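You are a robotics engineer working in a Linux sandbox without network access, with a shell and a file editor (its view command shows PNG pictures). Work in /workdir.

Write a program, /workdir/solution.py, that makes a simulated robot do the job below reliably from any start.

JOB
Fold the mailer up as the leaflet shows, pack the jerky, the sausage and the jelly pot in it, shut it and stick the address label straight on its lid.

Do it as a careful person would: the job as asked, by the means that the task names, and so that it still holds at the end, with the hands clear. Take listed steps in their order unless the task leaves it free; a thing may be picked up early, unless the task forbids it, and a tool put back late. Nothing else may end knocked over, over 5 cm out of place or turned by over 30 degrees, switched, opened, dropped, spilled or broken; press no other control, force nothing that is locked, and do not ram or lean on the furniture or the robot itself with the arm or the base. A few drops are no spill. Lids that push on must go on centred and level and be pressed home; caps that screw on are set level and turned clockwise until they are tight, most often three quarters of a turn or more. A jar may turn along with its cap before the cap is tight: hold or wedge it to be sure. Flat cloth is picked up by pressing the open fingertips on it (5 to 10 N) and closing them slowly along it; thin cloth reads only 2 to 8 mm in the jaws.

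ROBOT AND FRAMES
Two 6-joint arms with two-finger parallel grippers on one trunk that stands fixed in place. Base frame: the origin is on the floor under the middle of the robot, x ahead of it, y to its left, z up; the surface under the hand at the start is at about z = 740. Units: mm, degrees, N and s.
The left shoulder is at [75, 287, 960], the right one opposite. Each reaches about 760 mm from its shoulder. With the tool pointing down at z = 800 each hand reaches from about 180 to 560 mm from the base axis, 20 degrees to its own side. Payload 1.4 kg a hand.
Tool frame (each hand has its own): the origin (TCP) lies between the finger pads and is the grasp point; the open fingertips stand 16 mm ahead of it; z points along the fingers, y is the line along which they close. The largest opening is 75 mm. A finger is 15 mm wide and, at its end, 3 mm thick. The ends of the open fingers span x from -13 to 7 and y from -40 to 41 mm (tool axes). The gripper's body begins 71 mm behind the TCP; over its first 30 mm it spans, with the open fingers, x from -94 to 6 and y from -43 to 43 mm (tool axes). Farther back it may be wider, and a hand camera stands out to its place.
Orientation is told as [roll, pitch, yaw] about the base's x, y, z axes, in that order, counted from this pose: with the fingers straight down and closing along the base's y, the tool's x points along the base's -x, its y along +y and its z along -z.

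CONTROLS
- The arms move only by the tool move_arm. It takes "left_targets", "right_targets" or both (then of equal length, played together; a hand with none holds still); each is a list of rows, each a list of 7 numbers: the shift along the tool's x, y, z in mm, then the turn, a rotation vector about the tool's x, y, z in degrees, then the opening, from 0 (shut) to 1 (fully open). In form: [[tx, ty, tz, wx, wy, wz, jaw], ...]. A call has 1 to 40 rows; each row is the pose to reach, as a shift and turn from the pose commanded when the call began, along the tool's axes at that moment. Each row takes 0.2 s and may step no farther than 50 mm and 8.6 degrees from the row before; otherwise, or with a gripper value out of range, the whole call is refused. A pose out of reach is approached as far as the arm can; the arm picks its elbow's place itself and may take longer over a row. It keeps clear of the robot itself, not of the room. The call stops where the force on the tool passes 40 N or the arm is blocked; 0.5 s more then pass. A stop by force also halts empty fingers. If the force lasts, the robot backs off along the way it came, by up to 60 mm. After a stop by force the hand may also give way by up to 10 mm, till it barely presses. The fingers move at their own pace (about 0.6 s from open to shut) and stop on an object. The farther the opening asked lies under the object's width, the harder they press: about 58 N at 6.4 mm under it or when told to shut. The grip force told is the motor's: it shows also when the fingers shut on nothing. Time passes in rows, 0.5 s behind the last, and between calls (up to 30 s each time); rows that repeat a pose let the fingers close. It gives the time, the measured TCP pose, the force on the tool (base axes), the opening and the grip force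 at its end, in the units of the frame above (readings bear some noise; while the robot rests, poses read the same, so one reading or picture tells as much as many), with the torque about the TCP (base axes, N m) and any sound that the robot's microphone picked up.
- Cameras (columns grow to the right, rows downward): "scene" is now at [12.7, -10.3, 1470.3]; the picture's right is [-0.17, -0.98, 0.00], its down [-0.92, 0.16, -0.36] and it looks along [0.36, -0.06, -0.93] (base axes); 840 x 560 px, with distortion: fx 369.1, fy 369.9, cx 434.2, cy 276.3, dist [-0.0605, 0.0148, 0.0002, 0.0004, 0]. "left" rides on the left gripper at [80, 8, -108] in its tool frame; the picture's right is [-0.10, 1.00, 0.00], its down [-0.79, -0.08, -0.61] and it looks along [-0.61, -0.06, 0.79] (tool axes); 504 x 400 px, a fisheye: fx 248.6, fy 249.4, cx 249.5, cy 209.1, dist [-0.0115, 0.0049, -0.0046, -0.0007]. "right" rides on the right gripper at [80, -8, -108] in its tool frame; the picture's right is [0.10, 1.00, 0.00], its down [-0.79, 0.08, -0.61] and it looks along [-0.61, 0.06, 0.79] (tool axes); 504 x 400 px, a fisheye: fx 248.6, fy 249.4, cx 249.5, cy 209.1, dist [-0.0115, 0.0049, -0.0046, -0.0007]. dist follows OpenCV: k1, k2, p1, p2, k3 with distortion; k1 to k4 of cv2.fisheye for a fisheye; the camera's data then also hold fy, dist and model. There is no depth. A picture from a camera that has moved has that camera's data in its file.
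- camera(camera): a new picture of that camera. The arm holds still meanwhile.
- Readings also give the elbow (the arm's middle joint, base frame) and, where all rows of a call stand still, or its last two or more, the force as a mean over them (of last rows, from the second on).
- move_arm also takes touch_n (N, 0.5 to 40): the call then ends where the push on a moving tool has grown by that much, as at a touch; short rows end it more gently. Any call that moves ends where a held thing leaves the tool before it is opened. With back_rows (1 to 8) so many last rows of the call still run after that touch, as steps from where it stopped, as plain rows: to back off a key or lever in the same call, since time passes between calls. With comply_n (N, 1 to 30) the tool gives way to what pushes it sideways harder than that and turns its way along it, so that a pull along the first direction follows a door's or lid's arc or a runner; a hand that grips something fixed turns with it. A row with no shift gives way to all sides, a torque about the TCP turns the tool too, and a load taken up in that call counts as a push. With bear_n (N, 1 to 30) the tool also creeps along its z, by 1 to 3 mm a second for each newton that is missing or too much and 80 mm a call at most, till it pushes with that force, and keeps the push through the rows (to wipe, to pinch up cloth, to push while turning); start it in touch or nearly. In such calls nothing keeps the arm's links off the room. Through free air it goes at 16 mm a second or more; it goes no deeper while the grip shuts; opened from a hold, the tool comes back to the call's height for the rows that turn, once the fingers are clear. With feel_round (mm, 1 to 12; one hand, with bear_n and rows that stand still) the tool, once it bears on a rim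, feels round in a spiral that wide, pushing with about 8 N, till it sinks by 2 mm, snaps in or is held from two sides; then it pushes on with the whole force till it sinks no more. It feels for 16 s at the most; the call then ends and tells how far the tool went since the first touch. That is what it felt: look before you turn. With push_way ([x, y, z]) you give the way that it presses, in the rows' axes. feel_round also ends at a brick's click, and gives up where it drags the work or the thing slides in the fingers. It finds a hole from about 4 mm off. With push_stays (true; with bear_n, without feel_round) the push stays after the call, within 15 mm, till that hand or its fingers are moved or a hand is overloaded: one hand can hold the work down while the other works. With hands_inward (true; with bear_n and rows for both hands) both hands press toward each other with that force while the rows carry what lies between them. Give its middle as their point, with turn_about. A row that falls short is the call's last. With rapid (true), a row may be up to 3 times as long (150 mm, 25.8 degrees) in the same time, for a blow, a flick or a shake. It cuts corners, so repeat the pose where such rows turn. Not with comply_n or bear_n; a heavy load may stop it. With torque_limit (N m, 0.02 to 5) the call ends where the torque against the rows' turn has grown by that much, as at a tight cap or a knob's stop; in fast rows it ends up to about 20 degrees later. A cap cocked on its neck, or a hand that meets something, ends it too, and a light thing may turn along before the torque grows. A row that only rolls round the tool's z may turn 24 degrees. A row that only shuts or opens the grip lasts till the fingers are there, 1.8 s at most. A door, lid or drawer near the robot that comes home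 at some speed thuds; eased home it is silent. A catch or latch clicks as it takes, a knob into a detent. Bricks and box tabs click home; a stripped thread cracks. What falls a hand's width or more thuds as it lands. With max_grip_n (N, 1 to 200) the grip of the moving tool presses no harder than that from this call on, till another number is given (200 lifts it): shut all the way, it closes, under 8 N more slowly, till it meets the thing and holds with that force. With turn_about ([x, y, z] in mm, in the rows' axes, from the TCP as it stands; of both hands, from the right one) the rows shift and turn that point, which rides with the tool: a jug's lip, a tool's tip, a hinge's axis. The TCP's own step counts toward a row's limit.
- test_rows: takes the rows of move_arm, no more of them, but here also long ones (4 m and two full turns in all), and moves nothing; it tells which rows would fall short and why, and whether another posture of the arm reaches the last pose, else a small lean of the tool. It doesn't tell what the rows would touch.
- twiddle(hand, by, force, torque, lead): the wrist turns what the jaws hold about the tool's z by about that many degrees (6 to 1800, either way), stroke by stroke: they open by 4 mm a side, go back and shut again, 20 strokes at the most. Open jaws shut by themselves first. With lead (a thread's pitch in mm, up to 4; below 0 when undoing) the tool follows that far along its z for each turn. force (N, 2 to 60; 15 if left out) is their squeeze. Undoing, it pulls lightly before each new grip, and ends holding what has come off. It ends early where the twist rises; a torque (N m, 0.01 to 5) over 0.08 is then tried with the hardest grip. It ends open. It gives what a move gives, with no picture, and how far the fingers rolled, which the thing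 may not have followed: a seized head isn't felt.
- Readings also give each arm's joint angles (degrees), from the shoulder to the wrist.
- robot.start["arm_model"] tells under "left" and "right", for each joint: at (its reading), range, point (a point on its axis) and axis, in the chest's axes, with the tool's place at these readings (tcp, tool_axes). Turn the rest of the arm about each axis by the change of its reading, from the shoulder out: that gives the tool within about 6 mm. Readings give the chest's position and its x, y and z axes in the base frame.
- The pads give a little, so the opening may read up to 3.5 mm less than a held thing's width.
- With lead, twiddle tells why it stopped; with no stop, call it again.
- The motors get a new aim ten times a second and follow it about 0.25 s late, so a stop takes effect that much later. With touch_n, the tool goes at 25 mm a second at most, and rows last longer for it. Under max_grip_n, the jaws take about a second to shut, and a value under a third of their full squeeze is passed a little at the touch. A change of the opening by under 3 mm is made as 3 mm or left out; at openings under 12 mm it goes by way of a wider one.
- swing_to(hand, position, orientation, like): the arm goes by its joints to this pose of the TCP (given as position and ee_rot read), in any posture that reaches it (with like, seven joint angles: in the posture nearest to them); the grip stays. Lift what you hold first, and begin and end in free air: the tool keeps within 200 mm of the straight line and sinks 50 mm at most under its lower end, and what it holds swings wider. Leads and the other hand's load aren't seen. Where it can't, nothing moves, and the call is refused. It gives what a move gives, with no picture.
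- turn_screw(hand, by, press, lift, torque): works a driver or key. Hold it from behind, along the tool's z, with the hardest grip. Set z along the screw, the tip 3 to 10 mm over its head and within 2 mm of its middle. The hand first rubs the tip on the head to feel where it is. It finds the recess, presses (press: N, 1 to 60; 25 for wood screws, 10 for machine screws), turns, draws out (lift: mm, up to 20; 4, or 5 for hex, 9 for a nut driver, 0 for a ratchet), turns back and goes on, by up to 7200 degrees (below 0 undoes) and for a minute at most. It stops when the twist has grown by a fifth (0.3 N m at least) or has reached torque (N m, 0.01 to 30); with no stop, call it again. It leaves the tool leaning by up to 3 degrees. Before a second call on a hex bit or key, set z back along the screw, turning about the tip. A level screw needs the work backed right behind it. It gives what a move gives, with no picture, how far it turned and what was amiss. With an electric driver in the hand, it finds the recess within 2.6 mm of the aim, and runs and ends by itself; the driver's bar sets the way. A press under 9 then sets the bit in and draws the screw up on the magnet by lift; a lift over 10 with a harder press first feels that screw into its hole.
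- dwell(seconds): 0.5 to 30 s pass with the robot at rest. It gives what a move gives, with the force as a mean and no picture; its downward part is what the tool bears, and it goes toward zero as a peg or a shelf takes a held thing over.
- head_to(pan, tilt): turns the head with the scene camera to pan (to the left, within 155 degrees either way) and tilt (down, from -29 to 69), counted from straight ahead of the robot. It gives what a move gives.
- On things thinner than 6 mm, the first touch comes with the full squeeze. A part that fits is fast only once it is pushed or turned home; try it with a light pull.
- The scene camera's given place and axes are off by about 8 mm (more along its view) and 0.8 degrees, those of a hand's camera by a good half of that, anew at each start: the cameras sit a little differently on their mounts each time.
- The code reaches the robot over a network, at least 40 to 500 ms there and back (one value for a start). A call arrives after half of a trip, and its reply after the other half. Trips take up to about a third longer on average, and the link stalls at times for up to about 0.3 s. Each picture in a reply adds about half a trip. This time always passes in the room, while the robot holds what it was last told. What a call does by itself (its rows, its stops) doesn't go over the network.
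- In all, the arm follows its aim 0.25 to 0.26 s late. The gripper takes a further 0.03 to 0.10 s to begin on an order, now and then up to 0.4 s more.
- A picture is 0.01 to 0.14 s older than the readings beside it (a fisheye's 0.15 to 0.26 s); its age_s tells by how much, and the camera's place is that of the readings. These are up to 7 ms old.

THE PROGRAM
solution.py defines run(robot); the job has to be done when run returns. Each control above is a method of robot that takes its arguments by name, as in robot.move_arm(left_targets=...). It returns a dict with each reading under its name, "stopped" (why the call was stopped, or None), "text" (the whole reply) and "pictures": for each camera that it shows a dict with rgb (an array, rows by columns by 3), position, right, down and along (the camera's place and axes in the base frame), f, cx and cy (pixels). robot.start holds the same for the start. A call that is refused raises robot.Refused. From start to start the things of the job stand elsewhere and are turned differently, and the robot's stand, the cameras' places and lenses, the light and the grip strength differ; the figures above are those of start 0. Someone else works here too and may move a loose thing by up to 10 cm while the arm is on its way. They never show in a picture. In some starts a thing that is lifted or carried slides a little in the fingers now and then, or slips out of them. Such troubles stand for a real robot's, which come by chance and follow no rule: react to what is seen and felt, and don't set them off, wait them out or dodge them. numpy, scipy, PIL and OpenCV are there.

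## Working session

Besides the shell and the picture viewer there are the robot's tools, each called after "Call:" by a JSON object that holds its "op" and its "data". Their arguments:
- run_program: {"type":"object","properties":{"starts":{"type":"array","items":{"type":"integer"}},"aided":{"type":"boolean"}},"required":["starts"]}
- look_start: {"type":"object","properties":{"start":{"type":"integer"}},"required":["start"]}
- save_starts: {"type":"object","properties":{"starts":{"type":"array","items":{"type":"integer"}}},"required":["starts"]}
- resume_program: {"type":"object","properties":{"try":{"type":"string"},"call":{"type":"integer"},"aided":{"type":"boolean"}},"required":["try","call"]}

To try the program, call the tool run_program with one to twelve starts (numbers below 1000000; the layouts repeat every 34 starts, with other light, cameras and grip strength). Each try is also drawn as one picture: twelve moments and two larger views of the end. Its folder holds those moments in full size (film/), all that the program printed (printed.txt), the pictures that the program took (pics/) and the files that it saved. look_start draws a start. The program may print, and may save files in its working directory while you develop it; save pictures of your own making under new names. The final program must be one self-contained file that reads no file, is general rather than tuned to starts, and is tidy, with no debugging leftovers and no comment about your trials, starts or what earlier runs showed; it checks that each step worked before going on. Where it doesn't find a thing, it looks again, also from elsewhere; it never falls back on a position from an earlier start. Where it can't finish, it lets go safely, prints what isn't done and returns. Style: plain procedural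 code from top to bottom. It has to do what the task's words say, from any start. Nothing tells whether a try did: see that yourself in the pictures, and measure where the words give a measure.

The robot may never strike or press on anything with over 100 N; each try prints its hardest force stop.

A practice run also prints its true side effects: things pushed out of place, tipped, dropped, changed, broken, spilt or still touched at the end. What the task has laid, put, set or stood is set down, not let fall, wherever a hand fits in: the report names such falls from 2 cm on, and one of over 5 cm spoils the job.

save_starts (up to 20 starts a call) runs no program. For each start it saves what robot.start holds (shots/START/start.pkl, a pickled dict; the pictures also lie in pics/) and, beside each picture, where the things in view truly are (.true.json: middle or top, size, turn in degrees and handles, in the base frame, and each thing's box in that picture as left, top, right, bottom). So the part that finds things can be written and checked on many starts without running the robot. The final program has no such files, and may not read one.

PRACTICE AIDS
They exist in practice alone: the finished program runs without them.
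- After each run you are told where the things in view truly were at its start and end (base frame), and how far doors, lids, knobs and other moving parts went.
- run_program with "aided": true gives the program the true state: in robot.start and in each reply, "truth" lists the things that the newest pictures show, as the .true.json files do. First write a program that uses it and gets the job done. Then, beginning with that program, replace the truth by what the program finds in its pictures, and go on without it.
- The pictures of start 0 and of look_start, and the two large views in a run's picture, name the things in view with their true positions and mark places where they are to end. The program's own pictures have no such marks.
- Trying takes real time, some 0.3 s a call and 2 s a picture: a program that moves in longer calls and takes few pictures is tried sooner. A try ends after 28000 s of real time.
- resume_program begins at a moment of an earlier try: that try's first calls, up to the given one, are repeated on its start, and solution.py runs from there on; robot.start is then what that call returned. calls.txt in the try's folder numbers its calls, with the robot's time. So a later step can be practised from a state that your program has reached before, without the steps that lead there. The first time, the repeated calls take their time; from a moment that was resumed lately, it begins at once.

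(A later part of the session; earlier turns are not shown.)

```bash
cd /workdir; cat src/1_core.py
```

```text
"""Fold a mailer from its flat blank, pack three foods in it, shut it and label it.

The arms and cameras are first calibrated on the flat blank. From then on a jointed model of the
card is fitted to the pictures before and after each step. Units: mm, degrees, N.
A pose is (TCP position, tool axes as columns, jaw gap), where None keeps what is commanded.
Mailer axes: origin on the table under the middle of the floor, x to its right, y to its lid.
"""
import re
from contextlib import suppress
from itertools import product
from types import SimpleNamespace

import cv2
import numpy as np
from scipy.ndimage import map_coordinates
from scipy.optimize import least_squares
from scipy.spatial.transform import Rotation

S = SimpleNamespace()  # all that is known about the robot and the things
X, Y, Z = np.eye(3)
TABLE_Z = 740.0
SIDE = {'left': 1, 'right': -1}
OTHER = {'left': 'right', 'right': 'left'}


class Failure(Exception):
    """A step cannot be done."""


# ---------------------------------------------------------------- geometry

def vec(*values):
    return np.array(values, float)


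def unit(v):
    return v / np.linalg.norm(v, axis=-1, keepdims=True)


def cos_sin(angle):
    return np.cos(np.radians(angle)), np.sin(np.radians(angle))


def wrap(angle):
    return (angle + 180) % 360 - 180


def rot(axis, angle):
    x, y, z = axis
    c, s = cos_sin(angle)
    k = np.array([[0, -z, y], [z, 0, -x], [-y, x, 0]])
    return np.eye(3) + s * k + (1 - c) * k @ k


def from_turn(turn):
    return Rotation.from_rotvec(turn, degrees=True).as_matrix()


def to_turn(R):
    return Rotation.from_matrix(R).as_rotvec(degrees=True)


def frame(z, x):
    """Tool axes with the fingers along z and the camera's side toward x."""
    z = unit(z)
    x = unit(x - z * (x @ z))
    return np.column_stack([x, np.cross(z, x), z])


def tilted(way, tilt, camera_side):
    """Tool axes that point down, with the fingertips leading toward `way` by `tilt`."""
    c, s = cos_sin(tilt)
    return frame(way * s - Z * c, camera_side * (1, 1, 0))


def tip(point, R, gap=None, x=0, y=0):
    """The pose that puts the spot (x, y) of the fingertips' plane at `point`."""
    return point - R @ vec(x, y, TIP[2]), R, gap


def against(point, normal, R):
    """The pose whose shut fingertips touch a panel's middle plane at `point`, pushing along `normal`."""
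    return tip(point - normal * (1.5 + np.abs(normal @ R) @ (6.5, 3, 0)), R, 0)


# ---------------------------------------------------------------- arms

DOWN = np.diag([-1.0, 1, -1])
TIP = vec(0, 0, 16)
OPEN = 75
LIMITS = vec([-148, 173], [-88, 118], [40, 175], [-88, 88], [2, 178], [-118, 118])
STIFFNESS = vec(80, 80, 80, 10, 10, 10)  # N m / rad
LEVERS = vec(.5, .5, .45, .25, .18, .06)  # about the longest lever of the fingertips at each joint, m
SAG = vec(0, 1.8, 0, 3.5, 4.5, 4.5)  # unread bend of each joint per metre of the hand's lever
HAND_BALLS = vec([90, 0, -118, 22], [-44, 0, -115, 32], [-44, 0, -170, 34], [-77, 37, -67, 22], [-77, -37, -67, 22],
                 [-4, 46, -55, 14], [-4, -46, -55, 14])  # x, y, z and radius in the tool's frame
# An arm's errors: six joint offsets, a shift of the whole arm, shift and turn of its camera.
ARM_SPREAD = vec(1, 1, 1, 3, 3, 3, 15, 6, 5, 5, 5, 5, .5, .5, .5)


def shoulder(hand):
    return vec(60, 300 * SIDE[hand], 960)


def forward(hand, q):
    """TCP position, tool axes and Jacobian (per radian, in metres) at these joint angles."""
    s = SIDE[hand]
    links = ((-s * Z, q[0], (20, 0, 0)), (Y, q[1], (0, 0, 264)), (Y, q[2] - 90, (245, 0, 60)),
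             (Y, q[3] - 90, (0, 0, -74)), (s * X, q[4] - 90, (0, 0, 0)), (s * Z, q[5], (-44, 0, -166.3)))
    p, R, points, axes = shoulder(hand), np.eye(3), [], []
    for axis, angle, link in links:
        points.append(p)
        axes.append(R @ axis)
        R = R @ rot(axis, angle)
        p = p + R @ link
    return p, R @ DOWN, np.hstack([np.cross(axes, p - points) / 1000, axes]).T


def inverse(hand, p, R):
    """Joint angles for a pose. Beyond reach the elbow comes out stretched, outside its limits."""
    s = SIDE[hand]
    d = p - R @ vec(44, 0, 166.3) - shoulder(hand)
    bearing = np.degrees(np.arctan2(d[1], d[0]))
    m = rot(Z, -bearing) @ R @ DOWN
    pitch, roll = np.degrees(np.arctan2([m[0, 2], m[1, 0]], [m[2, 2], m[1, 1]]))
    swing = np.degrees(np.arcsin(np.clip(-m[1, 2], -1, 1)))
    wrist = vec(np.hypot(d[0], d[1]) - 20, 0, d[2]) + rot(Y, pitch) @ vec(0, 0, 74)
    upper, fore = 264, np.hypot(245, 60)
    bend = np.arccos(np.clip((wrist @ wrist - upper ** 2 - fore ** 2) / (2 * upper * fore), -1, 1))
    lift = np.degrees(np.arctan2(wrist[0], wrist[2]) - np.arctan2(fore * np.sin(bend), upper + fore * np.cos(bend)))
    elbow = np.degrees(bend + np.arctan2(60, 245))
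    return vec(-s * bearing, lift, elbow, wrap(pitch - lift - elbow + 180), 90 + s * swing, s * roll)


def torques(R, jacobian, force, at):
    return jacobian.T @ np.r_[force, np.cross(R @ at / 1000, force)]


def joint_error(hand, q, errors):
    _, R, jacobian = forward(hand, q)
    return errors[:6] + SAG * torques(R, jacobian, -Z, vec(-20, 0, -90))


def true_pose(hand, q, errors):
    """Where the tool truly is when its motors read q."""
    p, R, _ = forward(hand, q + joint_error(hand, q, errors))
    return p + errors[6:9], R


def true_joints(hand, pose):
    return inverse(hand, pose[0] - S.errors[hand][6:9], pose[1])


def motor_joints(hand, pose):
    q = true_joints(hand, pose)
    return q - joint_error(hand, q, S.errors[hand])


def reachable(hand, pose):
    """The pose itself, or else the one within the joints' limits that turns the tool least about its fingertips."""
    p, R, gap = pose
    q, low, high = motor_joints(hand, pose), LIMITS[:, 0] + 1, LIMITS[:, 1] - 1
    if np.all((low <= q) & (q <= high)):
        return pose

    def miss(q):
        at, axes = true_pose(hand, q, S.errors[hand])
        return np.r_[at + axes @ TIP - p - R @ TIP, .4 * to_turn(R.T @ axes)]

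    q = least_squares(miss, q.clip(low + 1, high - 1), bounds=(low, high), ftol=1e-3).x
    return *true_pose(hand, q, S.errors[hand]), gap


def margin(hand, pose):
    """How far the nearest joint stays from its limit; below zero the pose is out of reach."""
    q = true_joints(hand, pose)
    q = np.array([q, q - S.errors[hand][:6]])
    return min((q - LIMITS[:, 0]).min(), (LIMITS[:, 1] - q).min())


def room_from_walls(p, R):
    """The hand's room from the leaflet ahead and from the wall on the left."""
    return S.walls - ((p + HAND_BALLS[:, :3] @ R.T)[:, :2] + HAND_BALLS[:, 3:]).max(0)


def ease(hand, pose):
    """The least of the joints' margin and the hand's room from the walls and from the shelf that carries the arms."""
    p, R, _ = forward(hand, motor_joints(hand, pose))
    x, y, z = (p + HAND_BALLS[:, :3] @ R.T).T
    outside = np.linalg.norm(np.clip([x - 152, np.abs(y) - 440, np.abs(z - 832) - 40], 0, None), axis=0)
    return min(margin(hand, pose), (outside - HAND_BALLS[:, 3]).min() - 18, *room_from_walls(*pose[:2]))


def read_pose(hand):
    turn = Rotation.from_euler('xyz', S.reply[hand + '_ee_rot'], degrees=True)
    return vec(*S.reply[hand + '_position']), turn.as_matrix() @ DOWN


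def read_joints(hand):
    return inverse(hand, *read_pose(hand))


def jaw_gap(hand):
    return S.reply[hand + '_finger_gap']


def where(hand, at=TIP):
    """The true place of a point of the tool."""
    p, R = true_pose(hand, read_joints(hand), S.errors[hand])
    return p + R @ at


def commanded(hand):
    p, R, gap = S.command[hand]
    return *true_pose(hand, inverse(hand, p, R), S.errors[hand]), gap


def lean(hand, pose, force, at=TIP):
    """The pose to command so that the soft arm stands at `pose` and pushes with `force`."""
    q = true_joints(hand, reachable(hand, pose))
    _, R, jacobian = forward(hand, q)
    p, R, _ = forward(hand, q + np.degrees(torques(R, jacobian, force, at) / STIFFNESS))
    return p + S.errors[hand][6:9], R, pose[2]


def felt(hand, at=TIP):
    """The force that the tool exerts, from how far the joints trail their command."""
    q = read_joints(hand)
    _, R, jacobian = forward(hand, q)
    weight = 1 / vec(.7, 1, 1, .1, .1, .1)
    per_newton = np.column_stack([torques(R, jacobian, axis, at) for axis in (X, Y, Z)])
    load = STIFFNESS * np.radians(inverse(hand, *S.command[hand][:2]) - q)
    return np.linalg.lstsq(per_newton * weight[:, None], load * weight, rcond=None)[0]


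def call(control, **arguments):
    try:
        reply = getattr(S.robot, control)(**arguments)
    except S.robot.Refused as refusal:
        raise Failure(f'{control} was refused: {refusal}') from refusal
    if 'left_position' in reply:
        S.reply = {key: value for key, value in reply.items() if key != 'pictures'}
    S.clicks += str(reply.get('heard')).count('click')
    return reply


def dwell(seconds):
    call('dwell', seconds=seconds)


def rows_between(hand, start, goal, count):
    """Motor poses at even steps of a straight move."""
    (p, R, gap), twist = start, to_turn(start[1].T @ goal[1])
    poses = [(p + (goal[0] - p) * share, R @ from_turn(twist * share), gap + (goal[2] - gap) * share)
             for share in np.linspace(0, 1, count + 1)]
    return [(*forward(hand, motor_joints(hand, reachable(hand, pose)))[:2], pose[2]) for pose in poses]


def steps_needed(start, goal, step, turn):
    return max(np.linalg.norm(goal[0] - start[0]) / step, np.linalg.norm(to_turn(start[1].T @ goal[1])) / turn)


def cut_into_rows(paths, step, turn):
    """Rows for the hands' paths, played together, each with the number of its way point."""
    now, rows = {hand: commanded(hand) for hand in paths}, []
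    for number, goals in enumerate(zip(*paths.values())):
        goal = {hand: reachable(hand, [old if new is None else new for old, new in zip(now[hand], pose)])
                for hand, pose in zip(paths, goals)}
        fewest = int(max(steps_needed(now[hand], goal[hand], step, turn) for hand in paths)) + 1
        for count in (fewest, fewest + 1, 2 * fewest + 1, 6 * fewest):
            legs = [rows_between(hand, now[hand], goal[hand], count) for hand in paths]
            if max(steps_needed(a, b, 49, 8.4) for leg in legs for a, b in zip(leg, leg[1:])) < 1:
                break
        rows += [(number, dict(zip(paths, row))) for row in list(zip(*legs))[1:]]
        now = goal
    return rows


def send(rows, options):
    """One move_arm call; tells why it ended early, or None."""
    targets = {}
    for hand in rows[0]:
        p0, R0, _ = S.command[hand]
        targets[hand + '_targets'] = [[*(R0.T @ (p - p0)).tolist(), *to_turn(R0.T @ R).tolist(),
                                       float(np.clip(gap / OPEN, 0, 1))] for p, R, gap in (row[hand] for row in rows)]
    reply = call('move_arm', **targets, **options)
    short = re.search(r'out of reach.*?row (\d+):', reply['text'])  # such a row is the call's last
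    S.command.update(rows[int(short[1]) - 1 if short else -1])
    if reply['stopped']:
        S.command = {hand: (*read_pose(hand), S.command[hand][2]) for hand in SIDE}
    S.adrift.update(SIDE if reply['stopped'] else rows[0] if short else ())
    return reply['stopped'] or ('out of reach' if short else None)


def move_hands(paths, step=30, turn=8, **options):
    """Take one or both hands through their way points; tells why they stopped early, or None."""
    resting = {hand: [commanded(hand)] for hand in SIDE if hand not in paths}
    for _ in range(3):
        rows, stop = cut_into_rows(paths, step, turn), None
        while rows and not stop:
            batch, rows = rows[:40], rows[40:]
            stop = send([row for _, row in batch], options)
        if stop and resting:  # a stop also takes the push off a hand that holds the card down
            send([row for _, row in cut_into_rows(resting, 10, turn)], {})
        if not stop or 'left the tool' not in stop:
            break
        # Card that slides between the jaws is reported as a lost load: go on from that row.
        reached = min(batch, key=lambda item: sum(
            np.linalg.norm(p - S.command[hand][0]) + abs(gap - jaw_gap(hand)) for hand, (p, _, gap) in item[1].items()))
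        paths = {hand: path[reached[0]:] for hand, path in paths.items()}
    return stop


def move(hand, *poses, **options):
    return move_hands({hand: list(poses)}, **options)


def jaws(hand, gap, force=200):
    move(hand, (None, None, gap), max_grip_n=force)


def follow(hand, poses, limit):
    """Push something along: overshoot each pose by as much as the joints give way just then, up to `limit` N."""
    for pose in poses:
        give = inverse(hand, *S.command[hand][:2]) - read_joints(hand)
        most = 1 + np.degrees(limit * LEVERS / STIFFNESS)
        p, R, _ = forward(hand, true_joints(hand, reachable(hand, pose)) + give / max(1, np.abs(give / most).max()))
        move(hand, (p + S.errors[hand][6:9], R, pose[2]), step=15)


def realign(hand):
    """After a stop the commanded pose is known only roughly: in free air, name it outright."""
    if hand in S.adrift:
        p, R, _ = S.command[hand]
        with suppress(Failure):
            call('swing_to', hand=hand, position=p.tolist(),
                 orientation=Rotation.from_matrix(R @ DOWN).as_euler('xyz', degrees=True).tolist(),
                 like=np.insert(inverse(hand, p, R), 2, 0).tolist())
            S.adrift.discard(hand)


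def lift_off(*hands, height=100):
    """Take the push off these hands where they stand, and raise them."""
    poses = {hand: true_pose(hand, read_joints(hand), S.errors[hand]) for hand in hands}
    if not move_hands({hand: [(p + 3 * Z, R, None), (p + height * Z, R, None)] for hand, (p, R) in poses.items()}, step=20):
        for hand in hands:
            realign(hand)


def travel(hand, goal, height=0):
    """A long move, by the joints, with the fingertips no lower than at either end or than `height`."""
    def off_the_walls(p, R):
        return p + np.append(room_from_walls(p, R).clip(None, 0), 0)

    goal = reachable(hand, (off_the_walls(*goal[:2]), *goal[1:]))
    for _ in range(2):
        start, path = commanded(hand), []
        lowest = max(TABLE_Z + height, min((p + R @ TIP)[2] for p, R, _ in (start, goal)))
        q0, q1 = true_joints(hand, start), true_joints(hand, goal)
        for q in np.linspace(q0, q1, int(np.abs(q1 - q0).max() / 6) + 2):
            p, R, _ = forward(hand, q)
            p = off_the_walls(p + S.errors[hand][6:9], R)
            path.append((p + Z * max(0, lowest - (p + R @ TIP)[2]), R, None))
        stop = move(hand, *path, goal, step=45)
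        if not stop or np.linalg.norm(where(hand) - goal[0] - goal[1] @ TIP) < 25:
            return realign(hand)
        lift_off(hand, height=50)
    raise Failure(f'the {hand} hand could not get there: {stop}')


def park(*hands):
    """Put the open hands aside, the higher one first, where their cameras see the middle of the table."""
    for hand in sorted(hands, key=lambda hand: -where(hand)[2]):
        if where(hand)[2] < TABLE_Z + 40:
            lift_off(hand)
        outward = unit(vec(-.2, SIDE[hand], 0))
        travel(hand, tip(vec(350, 350 * SIDE[hand], 965), tilted(-outward, 30, outward), OPEN))
```

```bash
cd /workdir; cat src/2_vision.py
```

```text
# ---------------------------------------------------------------- pictures

def add_colours(view):
    """Measure the picture's colours against the table's."""
    red, green, blue = cv2.split(cv2.GaussianBlur(view.rgb.astype(np.float32), (0, 0), .8) + 1)
    warmth, greenness = np.log(red / blue), np.log(green / np.sqrt(red * blue))
    lit = red + green + blue > 90
    table_warmth = np.percentile(cv2.blur(warmth, (7, 7))[lit], 6)
    view.warmth = (warmth - table_warmth) / .8  # 0 on the table, 1 on card, about 0.4 on grey
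    bare = lit & (np.abs(view.warmth) < .1)
    view.greenness = greenness - np.median(greenness[bare])
    view.light = green / np.median(green[bare])
    view.redness = red - np.exp(table_warmth) * blue  # zero on the table, in light or shade
    view.table = (view.warmth < .22) & (np.abs(view.greenness) < .08) & (view.light > .3)
    view.card = (np.abs(view.warmth - 1.1) < .35) & (np.abs(view.greenness) < .09)


def take_picture(camera):
    """A view: a picture with its camera's true place."""
    if camera in SIDE:
        dwell(.5)
    view = SimpleNamespace(**call('camera', camera=camera)['pictures'][camera], camera=camera)
    view.eye = view.read_eye = vec(*view.position)
    view.axes = view.read_axes = np.column_stack([view.right, view.down, view.along])
    if camera in SIDE:
        p, R = read_pose(camera)
        view.q, view.gap = read_joints(camera), jaw_gap(camera)
        view.read_eye, view.read_axes = R.T @ (view.eye - p), R.T @ view.axes
    add_colours(view)
    return placed(view, S.errors[camera])


def placed(view, errors):
    """The view with its camera where it truly is, given these errors of its mount and arm."""
    p, R = true_pose(view.camera, view.q, errors) if view.camera in SIDE else (np.zeros(3), np.eye(3))
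    return SimpleNamespace(**{**vars(view), 'eye': p + R @ (view.read_eye + errors[-6:-3]),
                              'axes': R @ from_turn(errors[-3:]) @ view.read_axes})


def project(view, points):
    x, y, z = np.moveaxis((points - view.eye) @ view.axes, -1, 0)
    k = view.dist
    if view.model == 'fisheye':
        r = np.hypot(x, y) + 1e-9
        angle = np.arctan2(r, z)
        a = np.minimum(angle, 1.4) ** 2
        scale = angle * (1 + a * (k[0] + a * (k[1] + a * (k[2] + a * k[3])))) / r
        u, v = x * scale, y * scale
    else:
        x, y = x / z, y / z
        a = x * x + y * y
        scale = 1 + a * (k[0] + a * (k[1] + a * k[4]))
        u = x * scale + 2 * k[2] * x * y + k[3] * (a + 2 * x * x)
        v = y * scale + 2 * k[3] * x * y + k[2] * (a + 2 * y * y)
    return np.stack([view.f * u + view.cx, view.fy * v + view.cy], -1)


def sample(image, pixels, outside=0):
    return map_coordinates(image, [pixels[..., 1], pixels[..., 0]], order=1, cval=outside)


def square(half, cell):
    """A level grid of offsets; rows run along y and columns along x."""
    line = np.arange(-round(half / cell), round(half / cell) + 1) * cell
    return np.stack([*np.meshgrid(line, line), np.zeros((len(line),) * 2)], -1)


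def draw(shape, polygons):
    mask = np.zeros(shape, np.uint8)
    for polygon in polygons:
        cv2.fillPoly(mask, [np.round(polygon * 16).astype(np.int32)], 1, shift=4)
    return mask


def closed_line(corners, spacing):
    """Points along a polygon, its corners among them."""
    corners = vec(*corners)
    return np.vstack([np.linspace(a, b, int(np.linalg.norm(b - a) / spacing) + 1, endpoint=False)
                      for a, b in zip(corners, np.roll(corners, -1, 0))])


def find_table(view):
    """Note the table's rectangle, short of the leaflet at its back."""
    ground = vec(500, 0, TABLE_Z) + square(800, 5)
    bare = sample(view.table.astype(np.float32), project(view, ground)) > .9
    bare = cv2.morphologyEx(bare.astype(np.uint8), cv2.MORPH_OPEN, np.ones((5, 5)))
    _, blobs, stats, _ = cv2.connectedComponentsWithStats(bare)
    near = (ground[..., 0] > 100) & (ground[..., 0] < 700)
    points = ground[(blobs > 0) & (stats[blobs, cv2.CC_STAT_AREA] > 1500) & near][:, :2]
    if len(points) < 4000:
        raise Failure('the table is not in sight')
    S.table = SimpleNamespace(front=np.percentile(points[:, 0], .5) + 5, back=750,
                              left=np.percentile(points[:, 1], 99.7), right=np.percentile(points[:, 1], .3))
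    S.walls = vec(S.table.back, S.table.left + 40)


def over_table(view):
    """The part of the picture that has the table as its background."""
    t = S.table
    rim = closed_line([(t.front, t.left, TABLE_Z), (t.back, t.left, TABLE_Z),
                       (t.back, t.right, TABLE_Z), (t.front, t.right, TABLE_Z)], 20)
    return draw(view.table.shape, [project(view, rim)]) > 0


def match(view, layers, stencil, middle, half, turns, cell, plane=np.eye(3)):
    """The best score, place and turn of a flat stencil laid on a plane through `middle`."""
    reach = 85
    ground = middle + square(half + reach, cell) @ plane.T
    pixels = project(view, ground)
    maps = np.dstack([sample(layer.astype(np.float32), pixels) for layer in layers])
    offsets, best = square(reach, cell), (-np.inf, middle, 0)
    for turn in turns:
        along, across, _ = np.moveaxis(np.abs(offsets @ rot(Z, turn)), -1, 0)
        weights = np.dstack(stencil(along, across)).astype(np.float32)
        score = cv2.matchTemplate(maps, weights / weights.clip(0).sum(), cv2.TM_CCORR)
        row, column = np.unravel_index(score.argmax(), score.shape)
        if score.max() > best[0]:
            best = score.max(), ground[row + len(offsets) // 2, column + len(offsets) // 2], turn
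    return best


def inside(distance):
    """1 within a border and 0 beyond it, with a soft step; `distance` counts outward."""
    return np.clip(.5 - distance / 2, 0, 1)


def jerky_stencil(along, across):
    box, sticker = (inside(np.maximum(along - a, across - b)) for a, b in ((50, 26), (42, 19.5)))
    return box - 1.5 * sticker, .3 * sticker - .6 * (box - sticker)


def sausage_stencil(along, across):
    out = np.hypot(np.maximum(along - 51, 0), across) - 19
    band = inside(along - 28)
    return inside(out) * (2 - 2 * band) - inside(out - 8) * (1 - band), (2 * inside(out) - inside(out - 6)) * band * .5


def jelly_stencil(along, across):
    out = np.hypot(along, across) - 23
    return [2 * inside(out) - inside(out - 7)]


def label_stencil(along, across):
    out = np.maximum(along - 42, across - 30)
    return [2 * inside(out) - inside(out - 8) - .8 * inside(out + 7)]


# size: length, width, height; face: the height of what its stencil shows
THINGS = {
    'sausage': SimpleNamespace(size=(140, 38, 36), face=18, stencil=sausage_stencil, colours=('red', 'cream')),
    'jerky': SimpleNamespace(size=(100, 52, 20), face=20, stencil=jerky_stencil, colours=('green', 'cream')),
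    'jelly pot': SimpleNamespace(size=(46, 46, 38), face=37, stencil=jelly_stencil, colours=('gold',)),
    'label': SimpleNamespace(size=(84, 60, 0), face=75, stencil=label_stencil, colours=('white',)),
}
FOODS = ('sausage', 'jerky', 'jelly pot')


def colour(view, name):
    warmth, greenness, light = view.warmth, view.greenness, view.light
    return {'red': (warmth > .8) & (greenness < -.11),
            'green': (warmth < .85) & (greenness > .12) & (light < 1),
            'gold': (warmth > .75) & (greenness > .06) & (light > .45),
            'cream': (np.abs(warmth - .55) < .25) & (np.abs(greenness) < .12) & (light > .95),
            'white': (np.abs(warmth - .35) < .3) & (light > 1.25)}[name]


def find_thing(view, name, near, half, raised=0):
    """A food or the label within `half` of a place: its middle at table height and its turn, or None."""
    thing = THINGS[name]
    layers = [colour(view, shade) for shade in thing.colours]
    middle = vec(near[0], near[1], TABLE_Z + raised + thing.face)
    turns = [0] if name == 'jelly pot' else np.arange(-90, 90, 5)
    _, middle, turn = match(view, layers, thing.stencil, middle, half, turns, 3)
    score, middle, turn = match(view, layers, thing.stencil, middle, 6, turn + np.arange(-5, 5.1, .5), 1)
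    found = SimpleNamespace(place=vec(*middle[:2], TABLE_Z), turn=turn, score=score)
    return found if score > (.55 if name == 'label' else .4) else None


# ---------------------------------------------------------------- the model of the card

def card_panels():
    """name: (parent, a point of its hinge, the way it reaches out from there, its flat outline)."""
    def mirrored(half):
        return half + [(-x, y) for x, y in half[::-1]]

    panels = {
        'floor': (None, (0, 0), (1, 0), mirrored([(100.9, -61.5), (100.9, 61.5)])),
        'front': ('floor', (0, -61.5), (0, -1), mirrored([(97.5, -61.5), (97.5, -131.3), (11, -131.3), (6, -122.5)])),
        'back': ('floor', (0, 61.5), (0, 1), mirrored([(97.5, 61.5), (97.5, 130.7)])),
        'lid': ('back', (0, 130.7), (0, 1), mirrored([(90, 130.7), (90, 250)])),
        'flap': ('lid', (0, 250), (0, 1), mirrored([(85, 250), (85, 294), (80, 305), (72, 311), (63, 313.2)])),
    }
    ear = [(97.5, 64.5), (152, 64.5), (156, 69.5), (156, 112.5), (131, 126.5), (97.5, 128.8)]
    wing = [(90, 132.5), (101, 135), (111, 139.5), (120, 146), (131, 156.5), (150, 184), (150, 221.7), (90, 244.5)]
    for side, s in (('left', -1), ('right', 1)):
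        for name, parent, hinge, outline in (
                ('front ear', 'front', 97.5, [(x, -y) for x, y in ear]),
                ('back ear', 'back', 97.5, ear),
                ('wing', 'lid', 90, wing),
                ('outer', 'floor', 100.9, [(100.9, -63), (169.7, -63), (169.7, 63), (100.9, 63)]),
                ('top', side + ' outer', 169.7, [(169.7, -59), (176.6, -58.5), (176.6, 58.5), (169.7, 59)]),
                ('inner', side + ' top', 176.6, [(176.6, -58.5), (245.5, -55.6), (245.5, 55.6), (176.6, 58.5)])):
            panels[f'{side} {name}'] = (parent, (s * hinge, 0), (s, 0), [(s * x, y) for x, y in outline])
    return panels


PANELS = card_panels()
RIMS = {name: closed_line([(x, y, 1.5) for x, y in panel[3]], 7) for name, panel in PANELS.items()}
RIM_ENDS = np.cumsum([len(rim) for rim in RIMS.values()])[:-1]
RIM_NEXT = np.concatenate([np.roll(part, -1) for part in np.split(np.arange(sum(map(len, RIMS.values()))), RIM_ENDS)])
HINGES = list(PANELS)[1:]
LINE_WEIGHT = 2


def card_points(box):
    """The rims of all panels and their normals; box holds x, y, yaw and each hinge's angle."""
    frames = {'floor': (rot(Z, box['yaw']), vec(box['x'], box['y'], TABLE_Z))}
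    for name in HINGES:
        parent, hinge, (dx, dy), _ = PANELS[name]
        (R, p), fold, hinge = frames[parent], rot((dy, -dx, 0), box[name]), vec(*hinge, 1.5)
        frames[name] = R @ fold, p + R @ (hinge - fold @ hinge)
    return (np.vstack([RIMS[name] @ R.T + p for name, (R, p) in frames.items()]),
            np.vstack([np.tile(R[:, 2], (len(RIMS[name]), 1)) for name, (R, _) in frames.items()]))


def silhouette(view, points):
    return draw(view.table.shape, np.split(project(view, points), RIM_ENDS))


def box_point(x, y, z):
    return vec(S.box['x'], S.box['y'], TABLE_Z) + box_way(x, y, z)


def box_way(x, y, z):
    return rot(Z, S.box['yaw']) @ vec(x, y, z)


def in_box(point):
    return (point - box_point(0, 0, 0)) @ rot(Z, S.box['yaw'])


def card_evidence(view):
    """1 where the picture shows card, -1 where it shows the table."""
    return (view.card & over_table(view)).astype(np.float32) - view.table


def best_shift(evidence, mask, reach):
    """The score of the best shift of a mask over the evidence, and that shift in pixels."""
    padded = cv2.copyMakeBorder(evidence, reach, reach, reach, reach, cv2.BORDER_CONSTANT)
    score = cv2.matchTemplate(padded, mask.astype(np.float32), cv2.TM_CCORR)
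    _, best, _, shift = cv2.minMaxLoc(score)
    return best, vec(*shift) - reach


def search_box(view, turns, reach):
    """Shift and turn the whole model to where it covers the card in the scene picture best."""
    evidence, tries = card_evidence(view), []
    for turn in turns:
        box = {**S.box, 'yaw': wrap(S.box['yaw'] + turn)}
        tries.append((*best_shift(evidence, silhouette(view, card_points(box)[0]), reach), box))
    _, shift, S.box = max(tries, key=lambda item: item[0])
    ground = box_point(0, 0, 0) + square(3 * reach, 2).reshape(-1, 3)
    miss = project(view, ground) - project(view, box_point(0, 0, 0)) - shift
    S.box['x'], S.box['y'], _ = ground[np.argmin(np.hypot(*miss.T))]


def rim_edges(view, box, reach):
    """Where the card's outline against the table is seen, within `reach` pixels of the model's.

    Gives the rim points concerned, their face (+-1.5 mm), their outward normals in the picture
    and the seen edge's coordinate along each normal.
    """
    points, normals = card_points(box)
    mask = (silhouette(view, points + 1.5 * normals) | silhouette(view, points - 1.5 * normals)).astype(np.float32)
    middles = (points + points[RIM_NEXT]) / 2
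    pixels = project(view, middles)
    across = unit((project(view, points[RIM_NEXT]) - project(view, points)) @ [[0, 1], [-1, 0]] + 1e-9)
    index, outward = np.tile(np.arange(len(points)), 2), np.vstack([across, -across])
    thick = (project(view, middles + 1.5 * normals) - pixels)[index]
    face = np.sign((thick * outward).sum(1))
    pixels = pixels[index] + face[:, None] * thick
    free = sum(sample(mask, pixels + k * outward, 1) for k in (2, 4)) < .05
    index, outward, face, pixels = index[free], outward[free], face[free], pixels[free]

    offsets = np.arange(-reach - 4, reach + 4.1, .5)
    scan = pixels[:, None] + offsets[:, None] * outward[:, None]
    warmth, redness = sample(view.warmth, scan, .5), sample(view.redness, scan)
    card_to_table = (np.minimum(warmth[:, :-14], warmth[:, 2:-12]) > .72) & \
                    (np.maximum(warmth[:, 12:-2], warmth[:, 14:]) < .27)
    fall, offsets = redness[:, 5:-9] - redness[:, 9:-5], offsets[8:-8]
    before, here, after = fall[:, :-2], fall[:, 1:-1], fall[:, 2:]
    peak = card_to_table[:, 1:-1] & (here >= before) & (here > after)
    exact = offsets + .25 * (before - after) / np.minimum(before - 2 * here + after, -1e-6)
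    nearest = np.argmin(np.where(peak, np.abs(offsets), np.inf), 1)
    seen = (pixels * outward).sum(1) + exact[np.arange(len(index)), nearest]
    found = peak.any(1)
    return SimpleNamespace(index=index[found], face=1.5 * face[found], outward=outward[found], seen=seen[found])


def edge_misses(view, edges, points, normals):
    spots = (points[edges.index] + points[RIM_NEXT[edges.index]]) / 2 + edges.face[:, None] * normals[edges.index]
    return (project(view, spots) * edges.outward).sum(1) - edges.seen


def solve(misses, x, mean, spread, scale, rounds=2):
    """Gauss-Newton steps on misses (pixels), shy of those beyond `scale`, with a prior on x."""
    for _ in range(rounds):
        miss = misses(x)
        slope = np.column_stack([misses(x + .01 * d) - miss for d in np.diag(spread)]) / .01
        weight = .25 / (1 + (miss / scale) ** 2)
        normal = slope.T @ (slope * weight[:, None]) + np.eye(len(x))
        x = x - spread * np.linalg.solve(normal, slope.T @ (weight * miss) + (x - mean) / spread)
    return x


def fit_edges(model, mean, spread, reaches):
    """Fit x, where model(x) gives a box and views, to the card's outline; gives x and the edges used."""
    x = mean
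    for reach in reaches:
        box, views = model(x)
        edges = [rim_edges(view, box, reach) for view in views]

        def misses(trial):
            trial_box, trial_views = model(trial)
            card = card_points(trial_box)
            return np.concatenate([edge_misses(view, part, *card) for view, part in zip(trial_views, edges)])

        x = solve(misses, x, mean, spread, reach / 4)
    return x, edges


def fit_box(views, loose=()):
    """Bring the model in line with the views; `loose` names the hinges that may have moved far."""
    names = ['x', 'y', 'yaw'] + HINGES
    spread = vec(10, 10, 5, *(.1 if name in S.fixed else 15 if name in loose else 1 if abs(S.box[name]) < 5 else 4
                              for name in HINGES))
    x, edges = fit_edges(lambda x: (dict(zip(names, x)), views), vec(*(S.box[name] for name in names)),
                         spread, (10, 6, 3, 3))
    S.box = dict(zip(names, x))
    return edges


def disagreement(view):
    """The share of the card in the picture that the model does not account for, either way."""
    evidence, mask = card_evidence(view), silhouette(view, card_points(S.box)[0])
    wrong = np.where(mask > 0, evidence < 0, evidence > 0).astype(np.uint8)
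    wrong = cv2.erode(wrong, np.ones((3, 3))) & cv2.dilate(mask, np.ones((41, 41)))
    return wrong.sum() / max(1, (mask * np.abs(evidence)).sum())


def line_evidence(view):
    """Positive along cut edges and borders of the card, slightly negative on its smooth faces."""
    known = (view.card | view.table).astype(np.uint8)
    known = cv2.erode(cv2.morphologyEx(known, cv2.MORPH_CLOSE, np.ones((5, 5))), np.ones((5, 5)))
    shade = np.log(view.light)
    slope = cv2.GaussianBlur(np.hypot(*np.gradient(shade)), (0, 0), 1)
    plain = np.median(slope[view.card]) if view.card.any() else 0
    return (np.clip((slope - plain) / .04, 0, 1) - .15).astype(np.float32) * known


def sketch(view, points):
    """The model's picture: 1 on its panels, 2 on the rims that are in sight."""
    image, rims = np.zeros(view.table.shape, np.uint8), np.split(points, RIM_ENDS)
    pixels = np.split(np.round(16 * project(view, points)).astype(np.int32), RIM_ENDS)
    depth = [np.linalg.norm(rim.mean(0) - view.eye) + 1000 * (rim[:, 2].max() < TABLE_Z + 8) for rim in rims]
    for index in np.argsort(depth)[::-1]:
        cv2.fillPoly(image, [pixels[index]], 1, shift=4)
        cv2.polylines(image, [pixels[index]], True, 2, 2, shift=4)
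    return image


def scan_hinges(views, ranges):
    """Try each of these hinges through its range and keep the angle that fits the pictures best."""
    evidence = [(card_evidence(view), LINE_WEIGHT * line_evidence(view)) for view in views] if ranges else []

    def score(angles):
        points = card_points({**S.box, **angles})[0]
        total = -sum(abs(angle - ranges[name][0]) for name, angle in angles.items())
        for view, (card, lines) in zip(views, evidence):
            image = sketch(view, points)
            total += card[image > 0].sum() * .3 + lines[image == 2].sum()
        return total

    if 'flap' in ranges:  # the lid and its flap can only be told together
        S.box.update(max(({'lid': lid, 'flap': flap} for lid in np.arange(*ranges['lid'][1:], 7.)
                          for flap in np.arange(*ranges['flap'][1:], 13.)), key=score))
    for name, (_, low, high) in ranges.items():
        S.box.update(max(({name: angle} for angle in np.arange(low, high + 1, 4.)), key=score))
    for reach, step in ((12, 3), (3, 1)):
        for name in ranges:
            S.box.update(max(({name: S.box[name] + change} for change in range(-reach, reach + 1, step)), key=score))


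def ear_angle(view, name):
    """The angle at which an ear's cut edge lies best on the lines of the picture."""
    index, angles = list(PANELS).index(name), np.arange(30, 111, 2)
    edge = (np.abs(RIMS[name][:, :2]) > (104, 66)).all(1)
    rims = np.array([np.split(card_points({**S.box, name: angle})[0], RIM_ENDS)[index][edge] for angle in angles])
    return angles[np.argmax(sample(line_evidence(view), project(view, rims)).mean(1) - .001 * np.abs(angles - 88))]


def look(*hands, **ranges):
    """Update the model from the scene camera and these hands' cameras.

    Each range is (expected, lowest, highest) for a hinge that was just worked on.
    """
    views = [take_picture(camera) for camera in ('scene', *hands)]
    ranges = {name.replace('_', ' '): limits for name, limits in ranges.items() if name.replace('_', ' ') not in S.fixed}
    S.box.update({name: limits[0] for name, limits in ranges.items()})
    start, fits = S.box.copy(), []
    searches = ((), 0), ((-10, -5, 0, 5, 10), 25), (range(-60, 61, 5), 90), (range(0, 360, 6), 130)
    for turns, reach in searches[:3] if S.fixed else searches:
        if reach:
            S.box = start.copy()
            search_box(views[0], turns, reach)
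        for _ in range(2 if ranges else 1):
            scan_hinges(views, ranges)
            fit_box(views, ranges)
        fits.append((disagreement(views[0]) + .004 * len(fits), S.box))
        if fits[-1][0] < .02 + .004 * len(fits):
            break
    S.box = min(fits, key=lambda fit: fit[0])[1]
    return views


# ---------------------------------------------------------------- calibration

SCENE_SPREAD = vec(10, 10, 12, .8, .8, .8)
# For the left hand, mirrored for the right: fingertips, bearing and size of the tilt, camera's bearing.
CALIBRATION_POSES = (((400, 190, 880), -90, 10, 100), ((380, 60, 870), -90, 45, 90), ((470, 110, 890), -10, 40, 100),
                     ((400, 120, 870), -90, 45, 180), ((340, 40, 900), 0, 5, 170), ((450, -60, 880), -30, 40, 200),
                     ((350, 130, 890), 160, 10, 130))


def find_blank():
    """Find the table and the flat blank, and fit the scene camera's place to its outline."""
    view = take_picture('scene')
    find_table(view)
    S.box = {'x': 400, 'y': -50, 'yaw': 0, **dict.fromkeys(HINGES, 0)}
    for turns, reach in ((range(0, 360, 10), 170), (range(0, 360, 6), 60), (range(-12, 13, 2), 30)):
        search_box(view, turns, reach)

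    def model(x):
        return {**S.box, 'x': x[0], 'y': x[1], 'yaw': x[2]}, [placed(view, x[3:])]

    x, (edges,) = fit_edges(model, np.r_[S.box['x'], S.box['y'], S.box['yaw'], S.errors['scene']],
                            np.r_[30, 30, 10, SCENE_SPREAD], (12, 8, 5, 3, 3))
    S.box, (view,) = model(x)
    S.errors['scene'] = x[3:]
    return (view, edges) if len(edges.seen) > 100 and disagreement(view) < .05 else None


def outline_in_hand_view(view):
    """The blank's edges in a picture whose camera is some degrees off its reading."""
    _, shift = best_shift(card_evidence(view), silhouette(view, card_points(S.box)[0]), 45)
    guess = np.r_[0, 0, 0, view.axes @ np.degrees(vec(shift[1], -shift[0], 0) / view.f)]

    def model(x):
        return S.box, [SimpleNamespace(**{**vars(view), 'eye': view.eye + x[:3], 'axes': from_turn(x[3:]) @ view.axes})]

    return fit_edges(model, guess, vec(8, 8, 8, 3, 3, 3), (25, 15, 8, 4, 3))[1][0]


def fingertips_in(views):
    """Pairs of a corner of an open fingertip, in the tool's frame, and the pixel that shows it."""
    first, pairs = views[0], []
    for s in (1, -1):
        corner = vec(7, s * (first.gap / 2 + 1.2), TIP[2])
        expected = project(SimpleNamespace(**{**vars(first), 'eye': first.read_eye, 'axes': first.read_axes}), corner)
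        pixels = expected + square(22, .25)[..., :2]
        patches = [sample(view.light, pixels) for view in views]
        shade = np.mean([patch / np.percentile(patch, 70) for patch in patches], 0)
        dark = (shade < (np.percentile(shade, 4) + np.percentile(shade, 70)) / 2).astype(np.uint8)
        blobs = cv2.connectedComponents(dark)[1]
        finger = pixels[blobs == np.bincount(blobs[-1], dark[-1]).argmax()]
        end = finger[finger[:, 1] < finger[:, 1].min() + 2]
        if np.ptp(end[:, 0]) < 9:
            pairs.append((corner, vec(end[:, 0].mean(), end[:, 1].min())))
    return pairs


def adjust(sightings):
    """Fit the blank's place and the errors of all cameras and arms to the sightings together."""
    fingertips = {hand: fingertips_in([view for view, _ in sightings if view.camera == hand]) for hand in SIDE}

    def unpack(x):
        return {**S.box, 'x': x[0], 'y': x[1], 'yaw': x[2]}, {'scene': x[3:9], 'left': x[9:24], 'right': x[24:]}

    def misses(x):
        box, errors = unpack(x)
        card, parts = card_points(box), []
        for view, edges in sightings:
            view = placed(view, errors[view.camera])
            parts.append(edge_misses(view, edges, *card))
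            if view.camera in SIDE:
                p, R = true_pose(view.camera, view.q, errors[view.camera])
                parts += [2 * (project(view, p + R @ corner) - pixel) for corner, pixel in fingertips[view.camera]]
        return np.concatenate(parts)

    mean = np.r_[S.box['x'], S.box['y'], S.box['yaw'], np.zeros(36)]
    x = np.r_[mean[:3], S.errors['scene'], np.zeros(30)]
    for scale in (100, 5, 1.5):
        x = solve(misses, x, mean, np.r_[30, 30, 10, SCENE_SPREAD, ARM_SPREAD, ARM_SPREAD], scale)
    S.box, S.errors = unpack(x)
    return np.median(np.abs(misses(x)))


def calibrate():
    """Show the flat blank to each hand's camera from several sides."""
    for pan, tilt in ((0, 62), (-8, 66), (8, 58)):
        call('head_to', pan=pan, tilt=tilt)
        S.errors = {'scene': np.zeros(6), 'left': np.zeros(15), 'right': np.zeros(15)}
        park('left', 'right')
        sightings = [find_blank()]
        if not sightings[0]:
            continue
        for hand, s in SIDE.items():
            for point, bearing, lead, camera_side in CALIBRATION_POSES:
                R = tilted(rot(Z, s * bearing) @ X, lead, rot(Z, s * camera_side) @ X)
                travel(hand, tip(vec(1, s, 1) * point, R, OPEN))
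                view = take_picture(hand)
                sightings.append((view, outline_in_hand_view(view)))
            park(hand)
        before = box_point(0, 250, 0), box_point(0, -130, 0)
        look()
        undisturbed = np.abs(np.subtract(before, (box_point(0, 250, 0), box_point(0, -130, 0)))).max() < 3
        if undisturbed and adjust(sightings) < .8:
            return
    raise Failure('the flat blank was not found, or the cameras could not be calibrated on it')
```

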